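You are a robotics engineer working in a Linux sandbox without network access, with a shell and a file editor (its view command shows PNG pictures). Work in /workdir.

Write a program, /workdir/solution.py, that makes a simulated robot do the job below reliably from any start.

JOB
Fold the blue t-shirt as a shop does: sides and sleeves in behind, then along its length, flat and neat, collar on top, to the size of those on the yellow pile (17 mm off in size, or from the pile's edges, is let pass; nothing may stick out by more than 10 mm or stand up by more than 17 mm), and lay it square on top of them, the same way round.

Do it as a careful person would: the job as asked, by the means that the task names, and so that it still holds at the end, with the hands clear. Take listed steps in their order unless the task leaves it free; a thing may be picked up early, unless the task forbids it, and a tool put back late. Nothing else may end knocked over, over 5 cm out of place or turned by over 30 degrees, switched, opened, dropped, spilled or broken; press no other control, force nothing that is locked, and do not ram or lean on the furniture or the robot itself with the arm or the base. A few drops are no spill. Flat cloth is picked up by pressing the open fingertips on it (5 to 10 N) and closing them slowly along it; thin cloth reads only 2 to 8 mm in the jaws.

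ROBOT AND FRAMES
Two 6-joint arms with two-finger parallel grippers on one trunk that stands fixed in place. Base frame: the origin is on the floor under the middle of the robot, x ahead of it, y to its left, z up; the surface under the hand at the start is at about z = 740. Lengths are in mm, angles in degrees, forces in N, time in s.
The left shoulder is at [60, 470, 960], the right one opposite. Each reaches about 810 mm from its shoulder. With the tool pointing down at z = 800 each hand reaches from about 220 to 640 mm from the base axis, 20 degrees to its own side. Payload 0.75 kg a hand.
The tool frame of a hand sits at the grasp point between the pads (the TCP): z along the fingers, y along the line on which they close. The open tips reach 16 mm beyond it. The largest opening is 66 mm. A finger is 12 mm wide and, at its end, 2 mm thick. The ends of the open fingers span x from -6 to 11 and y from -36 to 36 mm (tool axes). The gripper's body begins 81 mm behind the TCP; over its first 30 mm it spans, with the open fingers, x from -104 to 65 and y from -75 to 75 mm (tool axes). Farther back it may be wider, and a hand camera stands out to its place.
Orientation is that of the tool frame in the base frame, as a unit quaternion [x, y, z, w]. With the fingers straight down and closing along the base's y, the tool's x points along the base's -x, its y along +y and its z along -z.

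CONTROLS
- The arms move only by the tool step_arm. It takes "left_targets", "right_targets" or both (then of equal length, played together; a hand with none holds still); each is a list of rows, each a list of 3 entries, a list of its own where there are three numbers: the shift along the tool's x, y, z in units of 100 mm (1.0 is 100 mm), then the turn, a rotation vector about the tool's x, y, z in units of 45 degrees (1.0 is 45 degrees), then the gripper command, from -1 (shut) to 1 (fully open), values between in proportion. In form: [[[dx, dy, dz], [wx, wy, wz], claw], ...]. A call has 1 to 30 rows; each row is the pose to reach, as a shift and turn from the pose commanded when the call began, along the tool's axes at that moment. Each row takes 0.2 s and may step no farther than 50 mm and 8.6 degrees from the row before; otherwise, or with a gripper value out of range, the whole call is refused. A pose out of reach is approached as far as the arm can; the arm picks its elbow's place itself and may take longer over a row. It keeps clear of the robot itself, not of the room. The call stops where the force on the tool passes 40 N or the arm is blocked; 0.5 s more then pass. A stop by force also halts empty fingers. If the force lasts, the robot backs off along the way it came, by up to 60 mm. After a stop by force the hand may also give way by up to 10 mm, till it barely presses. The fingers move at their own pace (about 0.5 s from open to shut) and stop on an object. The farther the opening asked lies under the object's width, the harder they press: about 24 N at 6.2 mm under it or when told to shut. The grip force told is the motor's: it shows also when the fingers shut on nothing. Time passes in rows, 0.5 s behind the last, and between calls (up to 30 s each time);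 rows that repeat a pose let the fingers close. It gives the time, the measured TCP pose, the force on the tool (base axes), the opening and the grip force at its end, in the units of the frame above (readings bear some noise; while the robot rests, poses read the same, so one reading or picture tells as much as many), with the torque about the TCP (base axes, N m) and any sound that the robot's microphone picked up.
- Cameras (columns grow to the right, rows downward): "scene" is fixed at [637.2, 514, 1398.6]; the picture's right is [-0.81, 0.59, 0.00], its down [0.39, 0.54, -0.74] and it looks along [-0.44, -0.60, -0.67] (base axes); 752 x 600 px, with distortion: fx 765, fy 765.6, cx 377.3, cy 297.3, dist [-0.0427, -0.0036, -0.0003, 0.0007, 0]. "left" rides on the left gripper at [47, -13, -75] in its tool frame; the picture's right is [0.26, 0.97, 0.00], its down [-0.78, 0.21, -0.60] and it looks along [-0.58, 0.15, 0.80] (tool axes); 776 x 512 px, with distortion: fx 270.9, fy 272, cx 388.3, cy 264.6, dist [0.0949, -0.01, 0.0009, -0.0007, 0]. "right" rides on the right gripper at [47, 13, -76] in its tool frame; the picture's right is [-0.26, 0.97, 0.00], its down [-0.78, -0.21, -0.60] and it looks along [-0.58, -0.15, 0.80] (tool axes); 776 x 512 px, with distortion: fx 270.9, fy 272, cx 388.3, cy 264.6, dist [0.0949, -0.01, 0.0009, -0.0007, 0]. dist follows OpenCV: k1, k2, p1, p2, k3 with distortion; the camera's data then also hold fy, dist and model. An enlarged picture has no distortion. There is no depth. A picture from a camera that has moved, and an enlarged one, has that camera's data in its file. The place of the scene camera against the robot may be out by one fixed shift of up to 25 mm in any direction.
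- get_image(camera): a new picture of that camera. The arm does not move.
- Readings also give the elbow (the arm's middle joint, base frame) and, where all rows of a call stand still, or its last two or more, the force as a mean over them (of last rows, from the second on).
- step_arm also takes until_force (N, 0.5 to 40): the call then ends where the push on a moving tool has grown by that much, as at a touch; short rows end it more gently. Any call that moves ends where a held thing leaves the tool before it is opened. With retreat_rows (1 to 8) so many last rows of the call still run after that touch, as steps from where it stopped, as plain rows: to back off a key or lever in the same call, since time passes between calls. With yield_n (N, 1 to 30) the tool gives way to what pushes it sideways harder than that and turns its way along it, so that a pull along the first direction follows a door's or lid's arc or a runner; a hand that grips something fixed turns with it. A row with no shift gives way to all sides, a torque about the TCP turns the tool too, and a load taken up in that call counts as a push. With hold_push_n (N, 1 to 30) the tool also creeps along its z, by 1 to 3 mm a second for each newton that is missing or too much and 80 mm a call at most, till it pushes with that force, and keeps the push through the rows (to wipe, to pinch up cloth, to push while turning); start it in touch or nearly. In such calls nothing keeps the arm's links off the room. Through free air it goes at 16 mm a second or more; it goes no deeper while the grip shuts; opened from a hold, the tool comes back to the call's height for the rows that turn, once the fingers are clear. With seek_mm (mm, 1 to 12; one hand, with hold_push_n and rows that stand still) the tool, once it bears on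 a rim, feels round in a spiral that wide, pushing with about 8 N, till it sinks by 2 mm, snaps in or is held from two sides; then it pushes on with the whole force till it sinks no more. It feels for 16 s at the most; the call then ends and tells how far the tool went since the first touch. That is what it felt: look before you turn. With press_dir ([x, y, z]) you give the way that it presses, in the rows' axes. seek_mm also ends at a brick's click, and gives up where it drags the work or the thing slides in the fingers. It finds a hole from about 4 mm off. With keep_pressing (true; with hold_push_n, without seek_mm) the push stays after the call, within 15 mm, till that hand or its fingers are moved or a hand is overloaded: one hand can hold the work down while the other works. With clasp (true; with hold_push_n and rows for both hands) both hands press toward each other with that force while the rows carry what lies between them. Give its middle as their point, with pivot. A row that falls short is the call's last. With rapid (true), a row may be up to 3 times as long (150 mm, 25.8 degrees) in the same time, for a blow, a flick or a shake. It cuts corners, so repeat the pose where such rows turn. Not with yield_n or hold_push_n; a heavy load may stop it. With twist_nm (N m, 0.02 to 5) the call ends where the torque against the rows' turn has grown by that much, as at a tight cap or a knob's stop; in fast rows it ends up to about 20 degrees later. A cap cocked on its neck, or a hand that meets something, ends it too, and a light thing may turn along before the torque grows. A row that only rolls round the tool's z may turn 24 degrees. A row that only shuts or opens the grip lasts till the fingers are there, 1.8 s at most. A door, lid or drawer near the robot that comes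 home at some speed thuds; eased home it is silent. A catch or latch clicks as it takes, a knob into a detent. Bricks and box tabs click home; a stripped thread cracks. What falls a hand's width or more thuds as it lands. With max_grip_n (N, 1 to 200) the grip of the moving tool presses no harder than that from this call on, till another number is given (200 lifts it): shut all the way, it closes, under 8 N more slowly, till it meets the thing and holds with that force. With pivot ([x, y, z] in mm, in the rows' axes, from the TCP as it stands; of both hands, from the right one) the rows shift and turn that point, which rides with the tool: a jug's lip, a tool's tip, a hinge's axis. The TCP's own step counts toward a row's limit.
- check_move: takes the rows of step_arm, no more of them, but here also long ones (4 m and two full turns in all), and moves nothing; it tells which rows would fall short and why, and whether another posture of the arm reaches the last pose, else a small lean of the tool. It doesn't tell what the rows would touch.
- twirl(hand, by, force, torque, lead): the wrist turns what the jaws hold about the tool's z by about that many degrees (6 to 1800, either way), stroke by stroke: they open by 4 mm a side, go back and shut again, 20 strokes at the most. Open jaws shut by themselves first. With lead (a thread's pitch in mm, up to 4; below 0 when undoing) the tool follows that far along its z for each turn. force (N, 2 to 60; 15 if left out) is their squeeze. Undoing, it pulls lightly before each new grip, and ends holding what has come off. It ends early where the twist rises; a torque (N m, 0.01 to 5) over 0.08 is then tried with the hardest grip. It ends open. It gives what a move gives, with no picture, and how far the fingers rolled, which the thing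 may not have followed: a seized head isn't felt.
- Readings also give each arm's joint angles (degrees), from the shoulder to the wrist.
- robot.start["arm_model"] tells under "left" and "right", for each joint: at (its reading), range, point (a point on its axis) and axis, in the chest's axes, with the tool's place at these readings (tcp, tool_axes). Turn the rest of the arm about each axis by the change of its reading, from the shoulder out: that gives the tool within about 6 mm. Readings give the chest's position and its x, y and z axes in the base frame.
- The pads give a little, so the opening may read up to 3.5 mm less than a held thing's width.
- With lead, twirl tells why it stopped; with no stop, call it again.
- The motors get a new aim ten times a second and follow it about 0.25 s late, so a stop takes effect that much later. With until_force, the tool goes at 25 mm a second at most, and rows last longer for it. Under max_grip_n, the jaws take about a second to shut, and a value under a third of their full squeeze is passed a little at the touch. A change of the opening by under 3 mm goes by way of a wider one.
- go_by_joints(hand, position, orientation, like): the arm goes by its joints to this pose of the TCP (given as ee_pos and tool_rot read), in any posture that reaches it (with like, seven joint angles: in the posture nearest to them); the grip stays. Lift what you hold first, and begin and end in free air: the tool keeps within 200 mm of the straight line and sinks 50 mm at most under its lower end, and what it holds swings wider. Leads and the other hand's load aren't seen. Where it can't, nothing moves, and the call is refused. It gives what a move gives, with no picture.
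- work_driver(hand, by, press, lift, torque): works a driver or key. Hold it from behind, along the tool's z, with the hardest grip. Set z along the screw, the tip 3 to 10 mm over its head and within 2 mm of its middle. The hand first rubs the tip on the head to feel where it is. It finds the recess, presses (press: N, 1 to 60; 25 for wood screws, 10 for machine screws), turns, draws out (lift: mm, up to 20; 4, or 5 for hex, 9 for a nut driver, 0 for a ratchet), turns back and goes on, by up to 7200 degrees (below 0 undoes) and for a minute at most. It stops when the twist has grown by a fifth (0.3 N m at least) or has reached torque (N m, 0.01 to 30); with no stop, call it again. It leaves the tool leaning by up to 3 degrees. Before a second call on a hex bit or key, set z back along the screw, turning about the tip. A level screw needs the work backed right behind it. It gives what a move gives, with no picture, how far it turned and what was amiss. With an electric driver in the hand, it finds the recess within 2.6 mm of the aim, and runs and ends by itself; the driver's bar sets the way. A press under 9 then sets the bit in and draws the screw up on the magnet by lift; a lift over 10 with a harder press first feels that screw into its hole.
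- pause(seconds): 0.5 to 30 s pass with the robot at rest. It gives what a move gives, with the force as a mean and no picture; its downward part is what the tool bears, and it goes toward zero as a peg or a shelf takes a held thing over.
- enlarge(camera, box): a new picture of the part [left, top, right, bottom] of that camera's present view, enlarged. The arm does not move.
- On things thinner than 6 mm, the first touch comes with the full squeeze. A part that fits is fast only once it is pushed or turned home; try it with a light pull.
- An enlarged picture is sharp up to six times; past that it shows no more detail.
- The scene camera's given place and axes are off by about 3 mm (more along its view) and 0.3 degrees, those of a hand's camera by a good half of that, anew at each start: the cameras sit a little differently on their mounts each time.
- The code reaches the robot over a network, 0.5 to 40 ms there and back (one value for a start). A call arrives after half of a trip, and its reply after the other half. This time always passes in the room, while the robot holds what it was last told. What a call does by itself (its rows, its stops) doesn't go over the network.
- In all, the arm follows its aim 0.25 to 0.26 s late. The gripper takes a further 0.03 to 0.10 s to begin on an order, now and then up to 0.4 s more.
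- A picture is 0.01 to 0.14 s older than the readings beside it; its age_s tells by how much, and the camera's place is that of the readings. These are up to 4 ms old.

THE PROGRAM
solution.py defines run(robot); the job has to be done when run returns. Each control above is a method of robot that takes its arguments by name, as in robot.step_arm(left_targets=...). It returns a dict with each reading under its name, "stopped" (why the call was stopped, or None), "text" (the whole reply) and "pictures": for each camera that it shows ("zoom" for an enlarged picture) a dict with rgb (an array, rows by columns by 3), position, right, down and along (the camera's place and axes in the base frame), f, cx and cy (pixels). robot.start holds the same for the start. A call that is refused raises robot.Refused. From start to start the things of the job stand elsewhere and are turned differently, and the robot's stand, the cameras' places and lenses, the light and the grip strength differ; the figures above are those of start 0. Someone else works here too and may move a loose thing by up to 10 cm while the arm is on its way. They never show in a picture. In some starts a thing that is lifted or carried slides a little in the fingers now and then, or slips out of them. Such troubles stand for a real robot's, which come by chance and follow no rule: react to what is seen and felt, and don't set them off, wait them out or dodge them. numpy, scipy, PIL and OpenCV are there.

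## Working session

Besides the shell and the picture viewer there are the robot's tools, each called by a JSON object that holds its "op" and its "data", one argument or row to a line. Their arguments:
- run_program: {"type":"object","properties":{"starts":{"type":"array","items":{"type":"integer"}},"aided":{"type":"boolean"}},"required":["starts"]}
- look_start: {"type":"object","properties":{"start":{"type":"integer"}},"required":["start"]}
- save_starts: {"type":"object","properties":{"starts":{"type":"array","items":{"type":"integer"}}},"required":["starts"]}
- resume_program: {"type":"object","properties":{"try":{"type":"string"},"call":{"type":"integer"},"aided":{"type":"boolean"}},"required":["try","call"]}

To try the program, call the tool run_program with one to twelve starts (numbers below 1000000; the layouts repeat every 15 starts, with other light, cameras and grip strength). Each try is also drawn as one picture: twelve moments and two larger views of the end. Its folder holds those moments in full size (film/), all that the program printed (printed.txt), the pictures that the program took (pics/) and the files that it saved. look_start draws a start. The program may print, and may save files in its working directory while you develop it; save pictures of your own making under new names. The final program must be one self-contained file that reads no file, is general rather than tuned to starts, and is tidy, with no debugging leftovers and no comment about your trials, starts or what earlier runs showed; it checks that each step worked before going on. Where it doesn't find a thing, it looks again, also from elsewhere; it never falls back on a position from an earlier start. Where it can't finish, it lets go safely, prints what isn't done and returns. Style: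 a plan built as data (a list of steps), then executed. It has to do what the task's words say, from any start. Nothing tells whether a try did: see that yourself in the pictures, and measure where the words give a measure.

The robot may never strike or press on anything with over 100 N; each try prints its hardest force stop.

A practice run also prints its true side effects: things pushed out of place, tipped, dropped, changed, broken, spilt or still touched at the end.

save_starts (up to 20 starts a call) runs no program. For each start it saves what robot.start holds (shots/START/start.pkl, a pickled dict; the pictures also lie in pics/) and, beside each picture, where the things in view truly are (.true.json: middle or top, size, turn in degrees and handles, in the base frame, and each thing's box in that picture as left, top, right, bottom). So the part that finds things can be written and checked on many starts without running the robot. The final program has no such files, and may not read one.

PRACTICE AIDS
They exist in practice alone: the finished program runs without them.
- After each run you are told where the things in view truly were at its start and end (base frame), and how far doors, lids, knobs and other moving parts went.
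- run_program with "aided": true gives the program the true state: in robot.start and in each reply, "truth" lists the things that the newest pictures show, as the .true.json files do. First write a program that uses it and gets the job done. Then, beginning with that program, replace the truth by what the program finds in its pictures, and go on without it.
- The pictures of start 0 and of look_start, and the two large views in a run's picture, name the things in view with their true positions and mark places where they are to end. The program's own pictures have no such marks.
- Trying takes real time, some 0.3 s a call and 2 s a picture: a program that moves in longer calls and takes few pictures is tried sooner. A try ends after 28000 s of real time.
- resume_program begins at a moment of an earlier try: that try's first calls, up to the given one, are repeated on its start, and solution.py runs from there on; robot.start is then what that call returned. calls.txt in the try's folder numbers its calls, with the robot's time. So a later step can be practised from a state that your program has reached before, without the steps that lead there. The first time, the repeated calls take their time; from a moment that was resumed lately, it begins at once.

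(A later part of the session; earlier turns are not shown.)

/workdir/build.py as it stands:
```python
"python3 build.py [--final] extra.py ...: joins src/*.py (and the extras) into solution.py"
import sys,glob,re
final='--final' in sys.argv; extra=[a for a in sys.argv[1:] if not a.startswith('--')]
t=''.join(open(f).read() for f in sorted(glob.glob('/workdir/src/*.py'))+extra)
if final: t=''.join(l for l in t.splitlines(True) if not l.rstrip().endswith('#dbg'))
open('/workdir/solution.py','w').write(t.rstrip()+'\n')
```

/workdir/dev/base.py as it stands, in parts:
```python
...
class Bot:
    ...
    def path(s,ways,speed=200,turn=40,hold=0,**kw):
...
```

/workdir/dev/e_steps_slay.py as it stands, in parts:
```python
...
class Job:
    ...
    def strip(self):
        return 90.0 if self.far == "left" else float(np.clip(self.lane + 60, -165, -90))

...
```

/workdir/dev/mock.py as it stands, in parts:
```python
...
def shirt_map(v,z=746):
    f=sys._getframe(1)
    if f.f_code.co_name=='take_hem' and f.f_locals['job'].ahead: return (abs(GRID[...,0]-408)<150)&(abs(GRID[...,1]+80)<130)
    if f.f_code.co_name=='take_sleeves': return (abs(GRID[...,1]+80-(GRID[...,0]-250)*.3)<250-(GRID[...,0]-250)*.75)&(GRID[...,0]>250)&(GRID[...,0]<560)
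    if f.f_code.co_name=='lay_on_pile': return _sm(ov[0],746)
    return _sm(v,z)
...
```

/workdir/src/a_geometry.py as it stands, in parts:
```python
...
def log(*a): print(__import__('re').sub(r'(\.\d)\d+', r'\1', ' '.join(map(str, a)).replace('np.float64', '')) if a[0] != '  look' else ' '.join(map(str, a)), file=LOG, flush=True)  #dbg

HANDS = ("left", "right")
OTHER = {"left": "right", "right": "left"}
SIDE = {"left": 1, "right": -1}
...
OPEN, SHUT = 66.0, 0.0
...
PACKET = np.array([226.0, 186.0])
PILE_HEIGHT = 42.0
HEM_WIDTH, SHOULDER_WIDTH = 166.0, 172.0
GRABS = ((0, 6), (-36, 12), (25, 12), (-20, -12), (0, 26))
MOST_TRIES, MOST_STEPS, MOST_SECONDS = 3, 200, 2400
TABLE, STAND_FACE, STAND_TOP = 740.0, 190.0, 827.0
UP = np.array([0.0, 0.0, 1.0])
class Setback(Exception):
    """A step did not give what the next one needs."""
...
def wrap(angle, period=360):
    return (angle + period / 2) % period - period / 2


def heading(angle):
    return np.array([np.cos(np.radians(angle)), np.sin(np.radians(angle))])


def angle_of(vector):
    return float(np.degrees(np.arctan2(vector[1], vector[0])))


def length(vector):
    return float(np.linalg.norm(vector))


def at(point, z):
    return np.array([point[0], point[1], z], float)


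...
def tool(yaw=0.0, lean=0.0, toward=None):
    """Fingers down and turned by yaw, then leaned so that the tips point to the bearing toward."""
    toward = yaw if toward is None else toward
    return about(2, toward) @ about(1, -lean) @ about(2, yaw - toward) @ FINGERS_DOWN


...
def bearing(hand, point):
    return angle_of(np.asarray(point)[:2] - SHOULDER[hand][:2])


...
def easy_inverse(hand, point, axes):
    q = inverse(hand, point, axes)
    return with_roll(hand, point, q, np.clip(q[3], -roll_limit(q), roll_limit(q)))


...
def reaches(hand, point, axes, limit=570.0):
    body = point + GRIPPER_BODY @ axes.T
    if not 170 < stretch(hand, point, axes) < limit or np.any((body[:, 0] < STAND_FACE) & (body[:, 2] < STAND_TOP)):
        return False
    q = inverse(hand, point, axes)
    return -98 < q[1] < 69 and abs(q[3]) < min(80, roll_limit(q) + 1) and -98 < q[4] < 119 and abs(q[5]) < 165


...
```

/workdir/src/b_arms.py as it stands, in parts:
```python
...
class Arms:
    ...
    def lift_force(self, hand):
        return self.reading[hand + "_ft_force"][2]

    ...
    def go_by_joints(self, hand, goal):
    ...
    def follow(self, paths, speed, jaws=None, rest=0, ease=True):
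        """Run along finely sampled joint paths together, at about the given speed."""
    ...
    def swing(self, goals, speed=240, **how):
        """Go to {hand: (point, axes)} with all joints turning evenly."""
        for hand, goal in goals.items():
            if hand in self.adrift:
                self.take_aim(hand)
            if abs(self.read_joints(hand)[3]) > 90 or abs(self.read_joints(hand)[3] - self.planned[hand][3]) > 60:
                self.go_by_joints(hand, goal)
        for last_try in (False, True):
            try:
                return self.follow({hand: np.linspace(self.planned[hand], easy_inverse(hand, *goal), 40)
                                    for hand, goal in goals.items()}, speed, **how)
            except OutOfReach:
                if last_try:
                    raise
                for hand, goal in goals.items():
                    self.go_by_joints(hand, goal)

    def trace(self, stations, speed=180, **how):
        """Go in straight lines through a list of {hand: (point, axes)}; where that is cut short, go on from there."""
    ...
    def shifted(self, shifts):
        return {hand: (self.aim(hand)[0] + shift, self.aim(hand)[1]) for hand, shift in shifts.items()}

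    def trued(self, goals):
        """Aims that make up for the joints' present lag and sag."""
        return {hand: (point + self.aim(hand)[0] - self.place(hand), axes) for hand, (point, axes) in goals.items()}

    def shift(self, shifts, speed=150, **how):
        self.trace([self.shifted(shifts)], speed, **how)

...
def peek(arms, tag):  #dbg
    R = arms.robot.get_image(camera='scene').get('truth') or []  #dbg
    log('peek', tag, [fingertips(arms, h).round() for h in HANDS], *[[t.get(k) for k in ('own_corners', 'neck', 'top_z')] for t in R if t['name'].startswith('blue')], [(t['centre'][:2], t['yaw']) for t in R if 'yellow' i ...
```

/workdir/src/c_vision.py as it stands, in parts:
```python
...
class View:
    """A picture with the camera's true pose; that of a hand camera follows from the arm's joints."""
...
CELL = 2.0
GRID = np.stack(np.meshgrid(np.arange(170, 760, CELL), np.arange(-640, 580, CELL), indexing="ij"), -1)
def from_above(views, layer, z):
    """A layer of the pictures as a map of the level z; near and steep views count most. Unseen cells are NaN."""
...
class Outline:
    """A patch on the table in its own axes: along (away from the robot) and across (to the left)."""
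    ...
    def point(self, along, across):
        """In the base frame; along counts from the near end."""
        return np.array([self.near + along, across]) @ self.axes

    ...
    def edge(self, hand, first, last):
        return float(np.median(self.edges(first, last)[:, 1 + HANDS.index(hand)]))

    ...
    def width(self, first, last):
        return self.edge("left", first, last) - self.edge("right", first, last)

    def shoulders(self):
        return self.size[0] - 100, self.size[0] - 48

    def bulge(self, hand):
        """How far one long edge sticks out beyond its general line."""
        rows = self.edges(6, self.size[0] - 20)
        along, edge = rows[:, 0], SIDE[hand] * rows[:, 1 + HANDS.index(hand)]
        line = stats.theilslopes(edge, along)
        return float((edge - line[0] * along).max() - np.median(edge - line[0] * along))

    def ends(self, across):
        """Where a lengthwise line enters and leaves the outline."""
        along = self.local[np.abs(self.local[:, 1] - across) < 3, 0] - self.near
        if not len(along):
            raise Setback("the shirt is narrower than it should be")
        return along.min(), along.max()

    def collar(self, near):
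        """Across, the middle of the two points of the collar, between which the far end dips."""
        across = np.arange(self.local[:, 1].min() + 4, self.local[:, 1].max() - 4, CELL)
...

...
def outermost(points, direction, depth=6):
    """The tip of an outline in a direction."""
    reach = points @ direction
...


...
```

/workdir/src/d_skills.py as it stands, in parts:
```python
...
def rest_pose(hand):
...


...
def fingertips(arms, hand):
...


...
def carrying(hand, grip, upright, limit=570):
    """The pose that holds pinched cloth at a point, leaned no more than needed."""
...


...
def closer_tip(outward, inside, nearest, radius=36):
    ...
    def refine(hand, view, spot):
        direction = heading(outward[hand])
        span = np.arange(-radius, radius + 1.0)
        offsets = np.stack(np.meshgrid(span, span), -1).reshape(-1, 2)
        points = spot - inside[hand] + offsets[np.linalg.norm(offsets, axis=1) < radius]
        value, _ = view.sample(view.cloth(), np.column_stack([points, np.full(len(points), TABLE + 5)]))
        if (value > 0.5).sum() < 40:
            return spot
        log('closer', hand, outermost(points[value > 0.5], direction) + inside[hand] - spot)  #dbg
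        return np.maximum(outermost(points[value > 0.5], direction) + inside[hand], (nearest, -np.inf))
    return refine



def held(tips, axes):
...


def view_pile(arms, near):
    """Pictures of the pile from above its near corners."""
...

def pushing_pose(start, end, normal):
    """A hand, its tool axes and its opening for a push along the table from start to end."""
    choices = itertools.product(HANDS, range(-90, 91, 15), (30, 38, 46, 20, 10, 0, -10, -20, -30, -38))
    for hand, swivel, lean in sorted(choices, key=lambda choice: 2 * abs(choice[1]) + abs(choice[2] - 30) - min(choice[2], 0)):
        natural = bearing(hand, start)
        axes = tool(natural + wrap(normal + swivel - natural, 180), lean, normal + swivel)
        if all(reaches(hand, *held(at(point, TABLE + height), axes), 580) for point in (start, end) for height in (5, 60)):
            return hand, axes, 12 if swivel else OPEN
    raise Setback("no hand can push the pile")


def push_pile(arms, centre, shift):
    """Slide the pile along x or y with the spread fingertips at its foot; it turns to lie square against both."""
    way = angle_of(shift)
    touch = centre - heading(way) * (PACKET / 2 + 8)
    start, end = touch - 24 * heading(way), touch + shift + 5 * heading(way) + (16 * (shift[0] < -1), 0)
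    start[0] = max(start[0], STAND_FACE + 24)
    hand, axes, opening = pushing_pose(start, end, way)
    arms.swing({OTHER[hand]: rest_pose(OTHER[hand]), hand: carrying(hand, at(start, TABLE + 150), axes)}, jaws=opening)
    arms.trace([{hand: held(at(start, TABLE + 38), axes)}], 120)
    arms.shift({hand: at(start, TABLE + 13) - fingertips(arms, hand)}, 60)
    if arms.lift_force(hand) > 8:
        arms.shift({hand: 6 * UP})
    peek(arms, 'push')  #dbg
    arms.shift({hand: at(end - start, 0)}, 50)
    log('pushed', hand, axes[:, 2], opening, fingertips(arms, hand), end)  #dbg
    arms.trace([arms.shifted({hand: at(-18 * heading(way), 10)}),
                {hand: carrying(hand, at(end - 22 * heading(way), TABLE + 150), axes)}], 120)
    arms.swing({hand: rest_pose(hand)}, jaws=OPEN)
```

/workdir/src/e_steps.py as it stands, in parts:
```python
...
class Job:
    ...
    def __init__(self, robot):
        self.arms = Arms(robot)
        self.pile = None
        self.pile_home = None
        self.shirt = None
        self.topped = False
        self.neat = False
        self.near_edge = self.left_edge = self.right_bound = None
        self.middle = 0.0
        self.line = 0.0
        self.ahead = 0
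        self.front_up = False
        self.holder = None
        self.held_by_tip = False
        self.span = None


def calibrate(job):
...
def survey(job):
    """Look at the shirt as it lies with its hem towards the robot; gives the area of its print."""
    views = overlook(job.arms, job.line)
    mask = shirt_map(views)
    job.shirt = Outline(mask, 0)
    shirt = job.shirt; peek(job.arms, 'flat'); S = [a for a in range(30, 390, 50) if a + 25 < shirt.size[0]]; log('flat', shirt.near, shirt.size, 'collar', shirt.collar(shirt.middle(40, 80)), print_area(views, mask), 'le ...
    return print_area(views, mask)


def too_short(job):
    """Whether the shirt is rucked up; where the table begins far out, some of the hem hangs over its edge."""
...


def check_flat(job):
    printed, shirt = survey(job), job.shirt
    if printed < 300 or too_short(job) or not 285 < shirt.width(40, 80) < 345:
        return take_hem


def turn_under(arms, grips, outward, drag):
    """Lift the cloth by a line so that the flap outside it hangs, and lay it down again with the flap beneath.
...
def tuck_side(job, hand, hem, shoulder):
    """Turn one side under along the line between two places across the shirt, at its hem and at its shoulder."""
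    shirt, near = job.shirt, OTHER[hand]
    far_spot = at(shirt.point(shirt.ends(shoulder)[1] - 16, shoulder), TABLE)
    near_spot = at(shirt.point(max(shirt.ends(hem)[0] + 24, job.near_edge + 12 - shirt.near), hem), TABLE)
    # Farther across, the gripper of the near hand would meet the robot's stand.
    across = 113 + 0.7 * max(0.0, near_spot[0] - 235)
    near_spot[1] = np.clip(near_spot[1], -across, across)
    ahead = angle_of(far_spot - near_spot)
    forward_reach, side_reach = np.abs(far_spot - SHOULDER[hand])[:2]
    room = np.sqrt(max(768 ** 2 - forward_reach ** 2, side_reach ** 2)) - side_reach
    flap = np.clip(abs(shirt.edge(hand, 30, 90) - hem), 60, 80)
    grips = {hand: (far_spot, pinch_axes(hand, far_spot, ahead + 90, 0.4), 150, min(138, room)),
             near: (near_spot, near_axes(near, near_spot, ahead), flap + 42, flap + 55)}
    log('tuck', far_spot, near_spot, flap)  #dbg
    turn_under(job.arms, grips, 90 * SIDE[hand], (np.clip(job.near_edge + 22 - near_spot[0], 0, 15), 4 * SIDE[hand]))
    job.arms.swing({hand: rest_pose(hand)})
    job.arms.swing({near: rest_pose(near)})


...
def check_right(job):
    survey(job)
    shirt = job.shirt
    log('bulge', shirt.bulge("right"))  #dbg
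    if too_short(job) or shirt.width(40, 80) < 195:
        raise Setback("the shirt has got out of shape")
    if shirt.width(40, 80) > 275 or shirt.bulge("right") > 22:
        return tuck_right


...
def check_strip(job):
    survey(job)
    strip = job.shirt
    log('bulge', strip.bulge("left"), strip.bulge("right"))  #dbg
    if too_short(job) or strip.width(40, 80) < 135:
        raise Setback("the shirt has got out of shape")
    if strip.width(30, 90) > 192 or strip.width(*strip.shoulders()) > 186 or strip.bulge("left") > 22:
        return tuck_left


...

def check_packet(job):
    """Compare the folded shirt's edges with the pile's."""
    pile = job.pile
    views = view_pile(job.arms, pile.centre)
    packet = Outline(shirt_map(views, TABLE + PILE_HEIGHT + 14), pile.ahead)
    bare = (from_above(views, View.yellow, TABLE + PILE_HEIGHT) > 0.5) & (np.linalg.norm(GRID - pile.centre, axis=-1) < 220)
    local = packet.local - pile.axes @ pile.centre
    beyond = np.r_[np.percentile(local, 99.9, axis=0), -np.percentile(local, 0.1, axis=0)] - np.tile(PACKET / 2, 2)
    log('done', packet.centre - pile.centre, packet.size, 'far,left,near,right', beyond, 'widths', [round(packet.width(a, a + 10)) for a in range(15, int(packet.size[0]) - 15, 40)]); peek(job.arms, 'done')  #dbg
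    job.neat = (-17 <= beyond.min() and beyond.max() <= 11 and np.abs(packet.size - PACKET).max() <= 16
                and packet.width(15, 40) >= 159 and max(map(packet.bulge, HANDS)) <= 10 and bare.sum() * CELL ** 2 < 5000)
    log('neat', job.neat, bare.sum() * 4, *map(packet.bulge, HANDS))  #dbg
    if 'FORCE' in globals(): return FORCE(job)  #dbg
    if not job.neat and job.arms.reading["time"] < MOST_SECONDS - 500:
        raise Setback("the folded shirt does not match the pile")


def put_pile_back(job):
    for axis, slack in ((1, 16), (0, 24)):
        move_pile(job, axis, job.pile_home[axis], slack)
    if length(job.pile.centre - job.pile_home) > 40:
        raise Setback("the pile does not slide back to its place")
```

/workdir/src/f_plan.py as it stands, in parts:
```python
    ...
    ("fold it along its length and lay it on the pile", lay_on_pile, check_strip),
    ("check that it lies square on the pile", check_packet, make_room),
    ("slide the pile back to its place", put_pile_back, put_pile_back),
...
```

View /workdir/view/a.png

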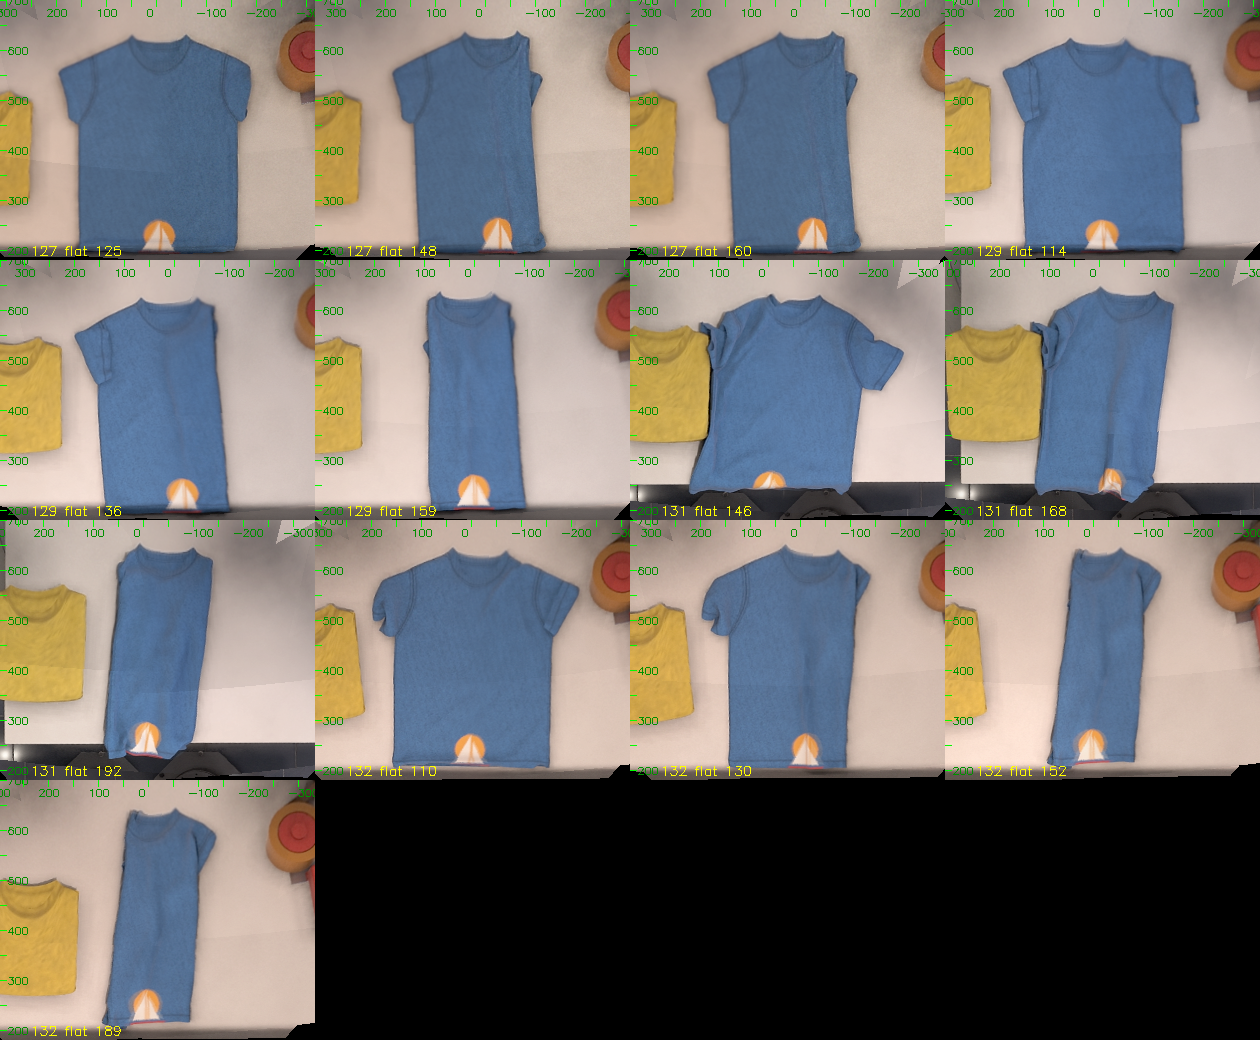

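```bash
cd /workdir && grep -h "^closer" runs/1[01]*/log.txt | python3 -c "
import sys,re,numpy as np
v=np.array([[float(x) for x in re.findall(r'-?\d+\.?\d*',l)] for l in sys.stdin]); n=np.linalg.norm(v,axis=1); print(len(n),np.percentile(n,[50,80,90,95,98]), np.sort(n)[-12:].round())"
python3 - <<'E'
import sys; sys.path.insert(0,'dev'); from ed import sub
sub('a_geometry.py',("HEM_WIDTH, SHOULDER_WIDTH = 166.0, 172.0","HEM_WIDTH, SHOULDER_WIDTH = 165.0, 167.0"),
("MOST_TRIES, MOST_STEPS, MOST_SECONDS = 3, 200, 2400","MOST_TRIES, MOST_STEPS, MOST_SECONDS = 4, 400, 3600"))
sub('b_arms.py',("""        for last_try in (False, True):
            try:
                return self.follow({hand: np.linspace(self.planned[hand], easy_inverse(hand, *goal), 40)
                                    for hand, goal in goals.items()}, speed, **how)
            except OutOfReach:
                if last_try:
                    raise
                for hand, goal in goals.items():
                    self.go_by_joints(hand, goal)
""","""
        def go():
            self.follow({hand: np.linspace(self.planned[hand], easy_inverse(hand, *goal), 40)
                         for hand, goal in goals.items()}, speed, **how)

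        try:
            go()
        except OutOfReach:
            for hand in sorted(goals, key=lambda hand: -goals[hand][0][0]):
                if len(goals) > 1:
                    self.swing({hand: goals[hand]}, speed)
                else:
                    self.go_by_joints(hand, goals[hand])
            go()
"""))
sub('d_skills.py',("""        log('closer', hand, outermost(points[value > 0.5], direction) + inside[hand] - spot)  #dbg
        return np.maximum(outermost(points[value > 0.5], direction) + inside[hand], (nearest, -np.inf))
    return refine


""","""        better = outermost(points[value > 0.5], direction) + inside[hand]
        log('closer', hand, better - spot)  #dbg
        return np.maximum(better, (nearest, -np.inf)) if (better - spot) @ direction < 12 else spot
    return refine

"""),
("""def pushing_pose(start, end, normal):
    \"\"\"A hand, its tool axes and its opening for a push along the table from start to end.\"\"\"
    choices = itertools.product(HANDS, range(-90, 91, 15), (30, 38, 46, 20, 10, 0, -10, -20, -30, -38))
    for hand, swivel, lean in sorted(choices, key=lambda choice: 2 * abs(choice[1]) + abs(choice[2] - 30) - min(choice[2], 0)):
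        natural = bearing(hand, start)
        axes = tool(natural + wrap(normal + swivel - natural, 180), lean, normal + swivel)
        if all(reaches(hand, *held(at(point, TABLE + height), axes), 580) for point in (start, end) for height in (5, 60)):
            return hand, axes, 12 if swivel else OPEN
    raise Setback("no hand can push the pile")
""","""def pushing_pose(start, end, best_lean, opening):
    \"\"\"A hand, its tool axes and its opening for a level push with the fingertips from start to end.\"\"\"
    way = angle_of(end - start)
    choices = itertools.product(HANDS, range(-90, 91, 15), (30, 38, 46, 20, 10, 0, -10, -20, -30, -38))
    for hand, swivel, lean in sorted(choices, key=lambda c: 2 * abs(c[1]) + abs(c[2] - best_lean) - min(c[2], 0)):
        natural = bearing(hand, start)
        axes = tool(natural + wrap(way + swivel - natural, 180), lean, way + swivel)
        if all(reaches(hand, *held(point + rise * UP, axes), 580) for point in (start, end) for rise in (-8, 47)):
            return hand, axes, 12 if swivel else opening
    raise Setback("no hand can push there")


def push(arms, start, end, lean, opening):
    \"\"\"Push with the spread fingertips from start to end.\"\"\"
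    hand, axes, opening = pushing_pose(start, end, lean, opening)
    back = (start - end) / length(start - end)
    arms.swing({OTHER[hand]: rest_pose(OTHER[hand]), hand: carrying(hand, at(start, TABLE + 150), axes)}, jaws=opening)
    arms.trace([{hand: held(start + 25 * UP, axes)}], 120)
    arms.shift({hand: start - fingertips(arms, hand)}, 60)
    if arms.lift_force(hand) > 8:
        arms.shift({hand: 6 * UP})
    peek(arms, 'push')  #dbg
    arms.shift({hand: end - start}, 50)
    log('pushed', hand, axes[:, 2], opening, fingertips(arms, hand), end)  #dbg
    arms.trace([arms.shifted({hand: 18 * back + 10 * UP}),
                {hand: carrying(hand, at(end + 22 * back, TABLE + 150), axes)}], 120)
    arms.swing({hand: rest_pose(hand)}, jaws=OPEN)
"""))
s=open('src/d_skills.py').read()
i=s.index("    hand, axes, opening = pushing_pose(start, end, way)")
s=s[:i]+"""    push(arms, at(start, TABLE + 15), at(end, TABLE + 15), 30, OPEN)

"""
open('src/d_skills.py','w').write(s)
sub('e_steps.py',
("""        self.span = None
""","""        self.span = None
        self.right_line = None
"""),
("""    if printed < 300 or too_short(job) or not 285 < shirt.width(40, 80) < 345:
        return take_hem
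""","""    if printed < 300 or too_short(job) or not 285 < shirt.width(40, 80) < 345:
        return take_hem
    middle = shirt.edge("left", 40, 80) - max(shirt.width(40, 80), 305) / 2
    job.right_line = middle - HEM_WIDTH / 2 - 2, shirt.collar(middle) - SHOULDER_WIDTH / 2 + 8
"""),
("""    shirt = job.shirt
    middle = shirt.edge("left", 40, 80) - max(shirt.width(40, 80), 305) / 2
    tuck_side(job, "right", middle - HEM_WIDTH / 2 - 2, shirt.collar(middle) - SHOULDER_WIDTH / 2 + 8)
""","""    tuck_side(job, "right", *job.right_line)
"""),
("""    shirt, near = job.shirt, OTHER[hand]
""","""    shirt, near, side = job.shirt, OTHER[hand], SIDE[hand]
    hem = side * min(side * hem, side * shirt.edge(hand, 20, 60) - 12)
    shoulder = side * min(side * shoulder, side * shirt.edge(hand, *shirt.shoulders()) - 12)
"""),
("""grips, 90 * SIDE[hand], (np.clip(job.near_edge + 22 - near_spot[0], 0, 15), 4 * SIDE[hand]))""","""grips, 90 * side, (np.clip(job.near_edge + 22 - near_spot[0], 0, 15), 4 * side))"""),
("""shirt.bulge("right") > 22:""","""shirt.bulge("right") > 15:"""),
("""> 186 or strip.bulge("left") > 22:""","""> 182 or strip.bulge("left") > 15:"""),
)
s=open('src/e_steps.py').read()
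i=s.index("def check_packet(job):"); j=s.index("def put_pile_back")
s=s[:i]+'''def survey_packet(job):
    """Look at the folded shirt; gives how far it lies beyond the pile's far, left, near and right edge."""
    pile = job.pile
    views = view_pile(job.arms, pile.centre)
    job.shirt = packet = Outline(shirt_map(views, TABLE + PILE_HEIGHT + 14), pile.ahead)
    yellow = from_above(views, View.yellow, TABLE + PILE_HEIGHT) > 0.5
    job.bare = (yellow & (np.linalg.norm(GRID - pile.centre, axis=-1) < 220)).sum() * CELL ** 2
    local = packet.local - pile.axes @ pile.centre
    beyond = np.r_[np.percentile(local, 99.9, axis=0), -np.percentile(local, 0.1, axis=0)] - np.tile(PACKET / 2, 2)
    log('done', packet.centre - pile.centre, packet.size, 'far,left,near,right', beyond, 'widths', [round(packet.width(a, a + 10)) for a in range(15, int(packet.size[0]) - 15, 40)]); peek(job.arms, 'done')  #dbg
    return beyond


def square_up(job):
    """Nudge the folded shirt in where it overhangs more than on the opposite side."""
    for _ in range(3):
        beyond = survey_packet(job)
        excess = np.minimum(beyond, (beyond - np.roll(beyond, 2)) / 2 + 2)
        side = int(np.argmax(np.where(beyond > 6, excess, 0)))
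        if beyond[side] <= 6 or excess[side] < 4 or beyond.max() > 40:
            return
        outward = heading(job.pile.ahead + 90 * side)
        tip = outermost(job.shirt.points, outward, 8)
        sideways_off = tip - job.shirt.centre - (tip - job.shirt.centre) @ outward * outward
        tip = at(tip - 0.2 * sideways_off, TABLE + PILE_HEIGHT + 4)
        log('nudge', side, tip, excess[side])  #dbg
        push(job.arms, tip + at(24 * outward, 0), tip + at((3 - excess[side]) * outward, 0), 0, 44)


def pat_down(job):
    """Press the fold flat."""
    arms, packet = job.arms, job.shirt
    middle, axes = packet.middle(15, 40), tool(packet.ahead)
    spots = [packet.point(packet.ends(middle + aside)[0] + 18, middle + aside) for aside in (40, -40)]
    arms.swing({"left": held(at(spots[0], 860), axes)}, jaws=50)
    arms.trace([arms.trued({"left": held(at(spot, z), axes)}) for spot in spots for z in (845, 791, 845)], 80)
    peek(arms, 'patted')  #dbg


def check_packet(job):
    beyond, packet = survey_packet(job), job.shirt
    sized = np.all((-13 <= packet.size - PACKET) & (packet.size - PACKET <= 18))
    flat = packet.width(15, 40) >= 159 and max(map(packet.bulge, HANDS)) <= 11
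    job.neat = sized and flat and -16 <= beyond.min() and beyond.max() <= 10 and job.bare < 5000
    log('neat', job.neat, job.bare, *map(packet.bulge, HANDS))  #dbg
    if 'FORCE' in globals(): return FORCE(job)  #dbg
    if not job.neat and job.arms.reading["time"] < MOST_SECONDS - 500:
        raise Setback("the folded shirt does not match the pile")


'''+s[j:]
s=s.replace("        self.neat = False\n","        self.neat = False\n        self.bare = 0.0\n",1)
open('src/e_steps.py','w').write(s)
sub('f_plan.py',("""    ("check that it lies square""","""    ("nudge its edges over the pile's", square_up, check_packet),
    ("press the fold flat", pat_down, check_packet),
    ("check that it lies square"""))
E
cat > dev/x3.py <<'E'
SETBACKS = 2
T_MAX = dict(lay_by_diagonal=200, pick_up=150, take_hem=260, tuck_right=300, tuck_left=340, put_pile_back=0)
def FORCE(job): return None
E
tail -12 src/d_skills.py; python3 build.py dev/x3.py; python3 dev/mock.py 2>&1 | tail -22 | cut -c1-200
```

```text
104 [ 4.98243832  8.08689918 17.38485383 25.01545693 30.67961684] [17. 17. 21. 24. 24. 25. 25. 25. 26. 31. 31. 34.]
                {hand: carrying(hand, at(end + 22 * back, TABLE + 150), axes)}], 120)
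    arms.swing({hand: rest_pose(hand)}, jaws=OPEN)


def push_pile(arms, centre, shift):
    """Slide the pile along x or y with the spread fingertips at its foot; it turns to lie square against both."""
    way = angle_of(shift)
    touch = centre - heading(way) * (PACKET / 2 + 8)
    start, end = touch - 24 * heading(way), touch + shift + 5 * heading(way) + (16 * (shift[0] < -1), 0)
    start[0] = max(start[0], STAND_FACE + 24)
    push(arms, at(start, TABLE + 15), at(end, TABLE + 15), 30, OPEN)

===== draw_pile_near call 100 t 207.5
pile (array([394. , 284.8]), 0.0, array([220., 182.]))
pushed left [ 0.  -0.5 -0.9] 66.0 [394. 285. 761.] [394. 285. 755.]
pile (array([394., 189.]), -12.3, array([220.6, 182.3]))
===== lay_on_pile call 112 t 232.5
line -22.3 -22.2
pinch miss {'left': array([-0., -0.,  4.]), 'right': array([-0., -0.,  4.])}
widths [5, 5]
half 53.9 1.5 53.9
widths [5, 5]
===== square_up call 127 t 264.0
done [ -77.6 -146.1] [151.8 228.3] far,left,near,right [ -83.7 -140.7    4.9  176.8] widths [74, 155, 223, 63]
===== pat_down call 129 t 270.0
===== check_packet call 131 t 277.0
done [ -77.6 -146.1] [151.8 228.3] far,left,near,right [ -83.7 -140.7    4.9  176.8] widths [74, 155, 223, 63]
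neat False 34036.0 0 0
===== put_pile_back call 133 t 280.6
pushed left [ 0.   0.2 -1. ] 66.0 [394.  164.8 761. ] [394.  164.8 755. ]
pile (array([394. , 260.8]), -12.2, array([209.1, 178.4]))
===== end call 142 t 299.9
Not done: the folded shirt lies on the pile, but does not match its edges.
299.9999999999999 142
```

```bash
cd /workdir && for f in runs/1[01]*/log.txt; do grep -E "^closer|^widths|^===== take_hem|^hem" $f | python3 -c "
import sys,re,numpy as np
L=sys.stdin.read().splitlines()
for i,l in enumerate(L):
    if l.startswith('hem'): h=l
    if l.startswith('closer'):
        v=[float(x) for x in re.findall(r'-?\d+\.?\d*',l)]
        if np.hypot(*v)>14: print('$f'[5:-8],l,'|',h.replace('array','')[4:90],'|',[x for x in L[i+1:i+3] if not x.startswith('closer')][:1])
"; done; cat > /tmp/t2.py <<'E'
import sys; sys.path.insert(0,'/workdir')
import os; os.chdir('/tmp')
from solution import *
for c in ((388,200),(400,140),(370,230)):
  for side,off in ((0,(118,0)),(1,(70,108)),(1,(-70,108)),(2,(-125,30)),(3,(70,-108))):
    o=heading(90*side); tip=at(np.add(c,off),786)
    h,a,op=pushing_pose(tip+at(24*o,0),tip-at(8*o,0),0,44)
    print(c,side,h,a[:,2].round(2),a[:,1].round(2),op,easy_inverse(h,*held(tip,a)).round())
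E
python3 /tmp/t2.py
```

```text
107_start86 closer left [31. -0.] | {'left': ([554.8,  67. ]), 'right': ([245. ,  63.5])} 309.8 -89.3 print 916.0 | ['widths [1.0, 3.0]']
107_start88 closer right [-0.6 14.6] | {'left': ([548.3,  71.8]), 'right': ([258.8,  77. ])} 289.4 -91.0 print 1080.0 | ['widths [3.9, 4.8]']
114_start100 closer left [20.9  2.1] | {'left': ([553.6,  84.7]), 'right': ([242.6,  72.5])} 311.2 -87.7 print 804.0 | ['widths [2.6, 2.4]']
114_start101 closer left [25.1 -0.5] | {'left': ([557.5,  86.4]), 'right': ([238.8,  77. ])} 318.8 -88.3 print 728.0 | ['widths [1.7, 3.8]']
114_start101 closer left [-24.3   1.7] | {'left': ([228.1, 132.1]), 'right': ([ 242., -194.])} 326.3 2.4 print 2732.0 | ['widths [1.7, 2.9]']
116_start110 closer left [34.2  0.9] | {'left': ([550.9,  65.3]), 'right': ([250.5,  76.7])} 300.6 -92.1 print 520.0 | ['widths [1.1, 1.9]']
116_start116 closer left [23.2  7.9] | {'left': ([565. ,  96.9]), 'right': ([251. ,  99.1])} 313.9 -90.4 print 1072.0 | ['===== take_hem call 139 t 189.3']
116_start116 closer right [-17.2  -2.2] | {'left': ([565. ,  96.9]), 'right': ([251. ,  99.1])} 313.9 -90.4 print 1072.0 | ['===== take_hem call 139 t 189.3']
116_start116 closer left [17.3  1.9] | {'left': ([549.6, 100. ]), 'right': ([248.4, 105.7])} 301.2 -91.0 print 1016.0 | ['widths [4.1, 4.8]']
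116_start118 closer left [19.9 16.2] | {'left': ([559.6,  62. ]), 'right': ([262.7,  74.9])} 297.1 -92.4 print 916.0 | ['widths [2.4, 3.8]']
117_start125 closer left [25.2 -3.3] | {'left': ([563.2,  67. ]), 'right': ([253.1,  81.6])} 310.4 -92.6 print 784.0 | ['===== take_hem call 134 t 192.4']
117_start125 closer left [31.2 -3.9] | {'left': ([556.1,  67.9]), 'right': ([253.3,  87.4])} 303.3 -93.6 print 792.0 | []
117_start131 closer left [23.1  7.9] | {'left': ([567.4,  78.5]), 'right': ([264.3,  79.6])} 303.0 -90.2 print 724.0 | ['widths [0.8, 4.6]']
(388, 200) 0 left [ 0.  0. -1.] [0. 1. 0.] 44 [-31.  44.  72.   0.  64. -31.]
(388, 200) 1 left [ 0.  0. -1.] [1. 0. 0.] 44 [-22.  29. 100.   0.  50.  68.]
(388, 200) 1 left [ 0.  0. -1.] [1. 0. 0.] 44 [-32.  12. 130.   0.  37.  58.]
(388, 200) 2 left [ 0.  0. -1.] [0. 1. 0.] 44 [-50.  14. 128.   0.  38. -50.]
(388, 200) 3 left [ 0.  0. -1.] [1. 0. 0.] 44 [-44.  50.  61.   0.  69.  46.]
(400, 140) 0 left [ 0.2 -0.  -1. ] [ 0.  1. -0.] 44 [-38.  47.  67.   7.  58. -42.]
(400, 140) 1 left [ 0.  0. -1.] [1. 0. 0.] 44 [-28.  35.  90.   0.  55.  62.]
(400, 140) 1 left [ 0.  0. -1.] [1. 0. 0.] 44 [-39.  18. 120.   0.  42.  51.]
(400, 140) 2 left [ 0.  0. -1.] [-0.  1.  0.] 44 [-54.  21. 116.   0.  44. -54.]
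(400, 140) 3 right [ 0.   0.5 -0.9] [-1.  0.  0.] 44 [ 44.  57.  52.  27.  52. -59.]
(370, 230) 0 left [ 0.  0. -1.] [0. 1. 0.] 44 [-29.  39.  83.   0.  59. -29.]
(370, 230) 1 left [ 0.  0. -1.] [1. 0. 0.] 44 [-19.  25. 108.   0.  47.  71.]
(370, 230) 1 left [ 0.  0. -1.] [1. 0. 0.] 44 [-29.   8. 137.   0.  35.  61.]
(370, 230) 2 left [ 0.  0. -1.] [-0.  1.  0.] 44 [-49.   9. 136.   0.  35. -49.]
(370, 230) 3 left [ 0.  0. -1.] [1. 0. 0.] 44 [-42.  43.  74.   0.  63.  48.]
```

```bash
cd /workdir && python3 - <<'E'
import sys; sys.path.insert(0,'dev'); from ed import sub
sub('d_skills.py',("if (better - spot) @ direction < 12 else spot","if length(better - spot) < 15 else spot"))
E
python3 build.py dev/x3.py; python3 dev/mock.py 2>&1 | tail -2 | cut -c1-200; cp -r src old/src_1458
```

```text
Not done: the folded shirt lies on the pile, but does not match its edges.
299.9999999999999 142
```

{"op": "run_program", "data": {
  "starts": [135,136,137,138,140,142],
  "aided": true
}}

```text
start 135: the program ran to its end; ended at 446 s after 287 calls; force stops 0; side effects: tee pile was pushed out of place; picture: runs/118_start135/film.png
truly, at the start (base frame, mm): blue t-shirt middle [482.0, 110.0, 768.0], its own corners (two of the hem, then the upper outer ends) [[515.0, 40.0, 742.0], [441.0, 100.0, 741.0], [560.0, 149.0, 741.0], [531.0, 112.0, 776.0]], the middle of its top edge [524.0, 123.0, 769.0], 22% lying open; folded yellow t-shirt middle [415.0, 335.0, 771.0], turned -86.0 degrees; folded yellow t-shirt middle [428.0, 342.0, 750.0], turned -89.0 degrees
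truly, at the end (base frame, mm): blue t-shirt middle [361.0, 215.0, 795.0], its own corners (two of the hem, then the upper outer ends) [[470.0, 265.0, 786.0], [463.0, 153.0, 788.0], [419.0, 181.0, 794.0], [401.0, 242.0, 794.0]], the middle of its top edge [468.0, 217.0, 784.0], 26% lying open; folded yellow t-shirt middle [372.0, 213.0, 771.0], turned -91.0 degrees; folded yellow t-shirt middle [382.0, 214.0, 750.0], turned -93.0 degrees; brown carton left bottom flap middle [305.0, -405.0, 749.0], turned to 0.0 degrees (shut 90.0, open 0.0); brown carton left wall middle [395.0, -405.0, 749.0], turned to 2.0 degrees (shut 90.0, open 0.0); brown carton front bottom flap middle [301.0, -440.0, 742.0], turned to 0.0 degrees (shut 90.0, open 0.0); brown carton middle [395.0, -440.0, 742.0], turned -90.0 degrees; brown carton left top flap middle [485.0, -405.0, 749.0], turned to 0.0 degrees (shut 90.0, open 0.0); brown carton front top flap middle [489.0, -440.0, 742.0], turned to 0.0 degrees (shut 90.0, open 0.0); red tape gun middle [589.0, -256.0, 769.0], turned 10.0 degrees
truly, parts that move: brown carton left bottom flap turns from 90 (shut) to 0 (open) degrees: 0 at the start, 0 to 0 on the way, 0 at the end; brown carton left wall turns from 90 (shut) to 0 (open) degrees: 2 at the start, 2 to 2 on the way, 2 at the end; brown carton front bottom flap turns from 90 (shut) to 0 (open) degrees: 0 at the start, 0 to 0 on the way, 0 at the end; brown carton left top flap turns from 90 (shut) to 0 (open) degrees: 0 at the start, 0 to 0 on the way, 0 at the end; brown carton front top flap turns from 90 (shut) to 0 (open) degrees: 0 at the start, 0 to 0 on the way, 0 at the end; brown carton back wall turns from 90 (shut) to 0 (open) degrees: 178 at the start, 178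 to 178 on the way, 178 at the end; brown carton back top flap turns from 90 (shut) to 0 (open) degrees: 0 at the start, 0 to 0 on the way, 0 at the end; brown carton back bottom flap turns from 90 (shut) to 0 (open) degrees: 0 at the start, 0 to 0 on the way, 0 at the end

start 136: the program ran to its end; ended at 384 s after 271 calls; force stops 1, the hardest at 40 N; side effects: tee pile was pushed out of place; picture: runs/118_start136/film.png
truly, at the start (base frame, mm): blue t-shirt middle [435.0, 90.0, 768.0], its own corners (two of the hem, then the upper outer ends) [[467.0, 19.0, 742.0], [394.0, 80.0, 741.0], [513.0, 127.0, 741.0], [485.0, 91.0, 777.0]], the middle of its top edge [477.0, 102.0, 769.0], 22% lying open; folded yellow t-shirt middle [396.0, 341.0, 771.0], turned -99.0 degrees; folded yellow t-shirt middle [406.0, 338.0, 750.0], turned -102.0 degrees
truly, at the end (base frame, mm): blue t-shirt middle [389.0, 198.0, 796.0], its own corners (two of the hem, then the upper outer ends) [[483.0, 247.0, 787.0], [480.0, 160.0, 789.0], [439.0, 222.0, 797.0], [426.0, 236.0, 795.0]], the middle of its top edge [496.0, 227.0, 786.0], 27% lying open; folded yellow t-shirt middle [403.0, 188.0, 771.0], turned -90.0 degrees; folded yellow t-shirt middle [413.0, 190.0, 750.0], turned -92.0 degrees; brown carton left bottom flap middle [305.0, -405.0, 749.0], turned to 0.0 degrees (shut 90.0, open 0.0); brown carton left wall middle [395.0, -405.0, 749.0], turned to 2.0 degrees (shut 90.0, open 0.0); brown carton front bottom flap middle [301.0, -440.0, 742.0], turned to 0.0 degrees (shut 90.0, open 0.0); brown carton middle [395.0, -440.0, 742.0], turned -90.0 degrees; brown carton left top flap middle [485.0, -405.0, 749.0], turned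 to 0.0 degrees (shut 90.0, open 0.0); brown carton front top flap middle [489.0, -440.0, 742.0], turned to 0.0 degrees (shut 90.0, open 0.0); red tape gun middle [589.0, -256.0, 769.0], turned 10.0 degrees
truly, parts that move: brown carton left bottom flap turns from 90 (shut) to 0 (open) degrees: 0 at the start, 0 to 0 on the way, 0 at the end; brown carton left wall turns from 90 (shut) to 0 (open) degrees: 2 at the start, 2 to 2 on the way, 2 at the end; brown carton front bottom flap turns from 90 (shut) to 0 (open) degrees: 0 at the start, 0 to 0 on the way, 0 at the end; brown carton left top flap turns from 90 (shut) to 0 (open) degrees: 0 at the start, 0 to 0 on the way, 0 at the end; brown carton front top flap turns from 90 (shut) to 0 (open) degrees: 0 at the start, 0 to 0 on the way, 0 at the end; brown carton back wall turns from 90 (shut) to 0 (open) degrees: 178 at the start, 178 to 178 on the way, 178 at the end; brown carton back top flap turns from 90 (shut) to 0 (open) degrees: 0 at the start, 0 to 0 on the way, 0 at the end; brown carton back bottom flap turns from 90 (shut) to 0 (open) degrees: 0 at the start, 0 to 0 on the way, 0 at the end
Could not fold it along its length and lay it on the pile: a move was stopped.
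Could not get clear: a move was stopped.

start 137: the program ran to its end; ended at 307 s after 198 calls; force stops 0; side effects: tee pile was pushed out of place; picture: runs/118_start137/film.png
truly, at the start (base frame, mm): blue t-shirt middle [495.0, -80.0, 768.0], its own corners (two of the hem, then the upper outer ends) [[566.0, -112.0, 742.0], [470.0, -114.0, 741.0], [529.0, 0.0, 741.0], [531.0, -46.0, 776.0]], the middle of its top edge [519.0, -42.0, 769.0], 22% lying open; folded yellow t-shirt middle [524.0, 155.0, 771.0], turned -79.0 degrees; folded yellow t-shirt middle [534.0, 167.0, 750.0], turned -82.0 degrees; red tape gun middle [589.0, -456.0, 769.0], turned 10.0 degrees
truly, at the end (base frame, mm): blue t-shirt middle [408.0, 21.0, 745.0], its own corners (two of the hem, then the upper outer ends) [[185.0, 173.0, 726.0], [192.0, -129.0, 751.0], [539.0, -202.0, 748.0], [498.0, 158.0, 746.0]], the middle of its top edge [601.0, 43.0, 742.0], 88% lying open; folded yellow t-shirt middle [399.0, 275.0, 771.0], turned -86.0 degrees
truly, parts that move: door lever turns from 0 (shut) to 40 (open) degrees: -0 at the start, -0 to -0 on the way, -0 at the end; brown carton left wall turns from 90 (shut) to 0 (open) degrees: 2 at the start, 2 to 2 on the way, 2 at the end; brown carton left top flap turns from 90 (shut) to 0 (open) degrees: 0 at the start, 0 to 0 on the way, 0 at the end; brown carton left bottom flap turns from 90 (shut) to 0 (open) degrees: 0 at the start, 0 to 0 on the way, 0 at the end; brown carton front top flap turns from 90 (shut) to 0 (open) degrees: 0 at the start, 0 to 0 on the way, 0 at the end; brown carton front bottom flap turns from 90 (shut) to 0 (open) degrees: 0 at the start, 0 to 0 on the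 way, 0 at the end; light switch rocker turns from -7 (shut) to 7 (open) degrees: 7 at the start, 7 to 7 on the way, 7 at the end

start 138: the program ran to its end; ended at 270 s after 174 calls; force stops 0; side effects: none; picture: runs/118_start138/film.png
truly, at the start (base frame, mm): blue t-shirt middle [310.0, 40.0, 768.0], its own corners (two of the hem, then the upper outer ends) [[369.0, -10.0, 742.0], [276.0, 15.0, 741.0], [365.0, 108.0, 741.0], [354.0, 63.0, 776.0]], the middle of its top edge [343.0, 70.0, 769.0], 22% lying open; folded yellow t-shirt middle [398.0, 260.0, 771.0], turned -103.0 degrees; folded yellow t-shirt middle [407.0, 259.0, 750.0], turned -105.0 degrees
truly, at the end (base frame, mm): blue t-shirt middle [416.0, -81.0, 749.0], its own corners (two of the hem, then the upper outer ends) [[548.0, 65.0, 758.0], [249.0, 74.0, 757.0], [242.0, -194.0, 745.0], [599.0, -180.0, 741.0]], the middle of its top edge [410.0, -145.0, 746.0], 66% lying open; folded yellow t-shirt middle [403.0, 288.0, 771.0], turned -90.0 degrees; folded yellow t-shirt middle [413.0, 291.0, 750.0], turned -93.0 degrees; red tape gun middle [489.0, -356.0, 769.0], turned 10.0 degrees
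truly, parts that move: brown carton left wall turns from 90 (shut) to 0 (open) degrees: 2 at the start, 2 to 2 on the way, 2 at the end; brown carton left top flap turns from 90 (shut) to 0 (open) degrees: 0 at the start, 0 to 0 on the way, 0 at the end; brown carton left bottom flap turns from 90 (shut) to 0 (open) degrees: 0 at the start, 0 to 0 on the way, 0 at the end; brown carton front top flap turns from 90 (shut) to 0 (open) degrees: 0 at the start, 0 to 0 on the way, 0 at the end; brown carton front bottom flap turns from 90 (shut) to 0 (open) degrees: 0 at the start, 0 to 0 on the way, 0 at the end; door lever turns from 0 (shut) to 40 (open) degrees: -0 at the start, -0 to -0 on the way, -0 at the end; light switch rocker turns from -7 (shut) to 7 (open) degrees: 7 at the start, 7 to 7 on the way, 7 at the end; brown carton back wall turns from 90 (shut) to 0 (open) degrees: 178 at the start, 178 to 178 on the way, 178 at the end

start 140: the program ran to its end; ended at 430 s after 276 calls; force stops 0; side effects: tee pile was pushed out of place; picture: runs/118_start140/film.png
truly, at the start (base frame, mm): blue t-shirt middle [418.0, -138.0, 768.0], its own corners (two of the hem, then the upper outer ends) [[481.0, -182.0, 742.0], [386.0, -167.0, 741.0], [466.0, -66.0, 741.0], [460.0, -111.0, 776.0]], the middle of its top edge [448.0, -105.0, 769.0], 22% lying open; folded yellow t-shirt middle [433.0, 138.0, 771.0], turned -85.0 degrees; folded yellow t-shirt middle [445.0, 145.0, 750.0], turned -88.0 degrees; red tape gun middle [539.0, -506.0, 769.0], turned 10.0 degrees
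truly, at the end (base frame, mm): blue t-shirt middle [361.0, 231.0, 799.0], its own corners (two of the hem, then the upper outer ends) [[446.0, 270.0, 787.0], [436.0, 168.0, 784.0], [398.0, 218.0, 802.0], [423.0, 261.0, 801.0]], the middle of its top edge [475.0, 221.0, 783.0], 28% lying open; folded yellow t-shirt middle [367.0, 219.0, 771.0], turned -89.0 degrees; folded yellow t-shirt middle [381.0, 221.0, 750.0], turned -91.0 degrees; red tape gun middle [539.0, -506.0, 769.0], turned 10.0 degrees
truly, parts that move: door lever turns from 0 (shut) to 40 (open) degrees: -0 at the start, -0 to -0 on the way, -0 at the end; brown carton left top flap turns from 90 (shut) to 0 (open) degrees: 0 at the start, 0 to 0 on the way, 0 at the end; brown carton left wall turns from 90 (shut) to 0 (open) degrees: 2 at the start, 2 to 2 on the way, 2 at the end; brown carton left bottom flap turns from 90 (shut) to 0 (open) degrees: 0 at the start, 0 to 0 on the way, 0 at the end; light switch rocker turns from -7 (shut) to 7 (open) degrees: 7 at the start, 7 to 7 on the way, 7 at the end; brown carton front bottom flap turns from 90 (shut) to 0 (open) degrees: 0 at the start, 0 to 0 on the way, 0 at the end; brown carton front top flap turns from 90 (shut) to 0 (open) degrees: 0 at the start, 0 to 0 on the way, 0 at the end

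start 142: the program ran to its end; ended at 439 s after 292 calls; force stops 0; side effects: tee pile was pushed out of place; picture: runs/118_start142/film.png
truly, at the start (base frame, mm): blue t-shirt middle [423.0, 50.0, 768.0], its own corners (two of the hem, then the upper outer ends) [[493.0, 16.0, 742.0], [396.0, 16.0, 741.0], [459.0, 129.0, 741.0], [460.0, 83.0, 777.0]], the middle of its top edge [447.0, 87.0, 769.0], 22% lying open; folded yellow t-shirt middle [399.0, 338.0, 771.0], turned -90.0 degrees; folded yellow t-shirt middle [409.0, 341.0, 750.0], turned -93.0 degrees; red tape gun middle [539.0, -306.0, 769.0], turned 10.0 degrees; brown carton left wall middle [345.0, -455.0, 749.0], turned to 2.0 degrees (shut 90.0, open 0.0); brown carton left top flap middle [435.0, -455.0, 749.0], turned to 0.0 degrees (shut 90.0, open 0.0); brown carton left bottom flap middle [255.0, -455.0, 749.0], turned to 0.0 degrees (shut 90.0, open 0.0)
truly, at the end (base frame, mm): blue t-shirt middle [350.0, 230.0, 797.0], its own corners (two of the hem, then the upper outer ends) [[417.0, 246.0, 800.0], [447.0, 150.0, 784.0], [401.0, 164.0, 803.0], [422.0, 257.0, 806.0]], the middle of its top edge [442.0, 207.0, 783.0], 27% lying open; folded yellow t-shirt middle [354.0, 235.0, 771.0], turned -89.0 degrees; folded yellow t-shirt middle [364.0, 235.0, 750.0], turned -93.0 degrees; brown carton left wall middle [345.0, -455.0, 749.0], turned to 2.0 degrees (shut 90.0, open 0.0); brown carton left bottom flap middle [255.0, -455.0, 749.0], turned to 0.0 degrees (shut 90.0, open 0.0); brown carton left top flap middle [435.0, -455.0, 749.0], turned to 0.0 degrees (shut 90.0, open 0.0); red tape gun middle [539.0, -306.0, 769.0], turned 10.0 degrees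; brown carton middle [345.0, -490.0, 742.0], turned -90.0 degrees; brown carton front bottom flap middle [251.0, -490.0, 742.0], turned to 0.0 degrees (shut 90.0, open 0.0); brown carton front top flap middle [439.0, -490.0, 742.0], turned to 0.0 degrees (shut 90.0, open 0.0)
truly, parts that move: brown carton left wall turns from 90 (shut) to 0 (open) degrees: 2 at the start, 2 to 2 on the way, 2 at the end; brown carton left top flap turns from 90 (shut) to 0 (open) degrees: 0 at the start, 0 to 0 on the way, 0 at the end; brown carton left bottom flap turns from 90 (shut) to 0 (open) degrees: 0 at the start, 0 to 0 on the way, 0 at the end; brown carton front bottom flap turns from 90 (shut) to 0 (open) degrees: 0 at the start, 0 to 0 on the way, 0 at the end; brown carton front top flap turns from 90 (shut) to 0 (open) degrees: 0 at the start, 0 to 0 on the way, 0 at the end; brown carton back top flap turns from 90 (shut) to 0 (open) degrees: 0 at the start, 0 to 0 on the way, 0 at the end; brown carton back wall turns from 90 (shut) to 0 (open) degrees: 178 at the start, 178 to 178 on the way, 178 at the end; light switch rocker turns from -7 (shut) to 7 (open) degrees: 7 at the start, 7 to 7 on the way, 7 at the end
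```

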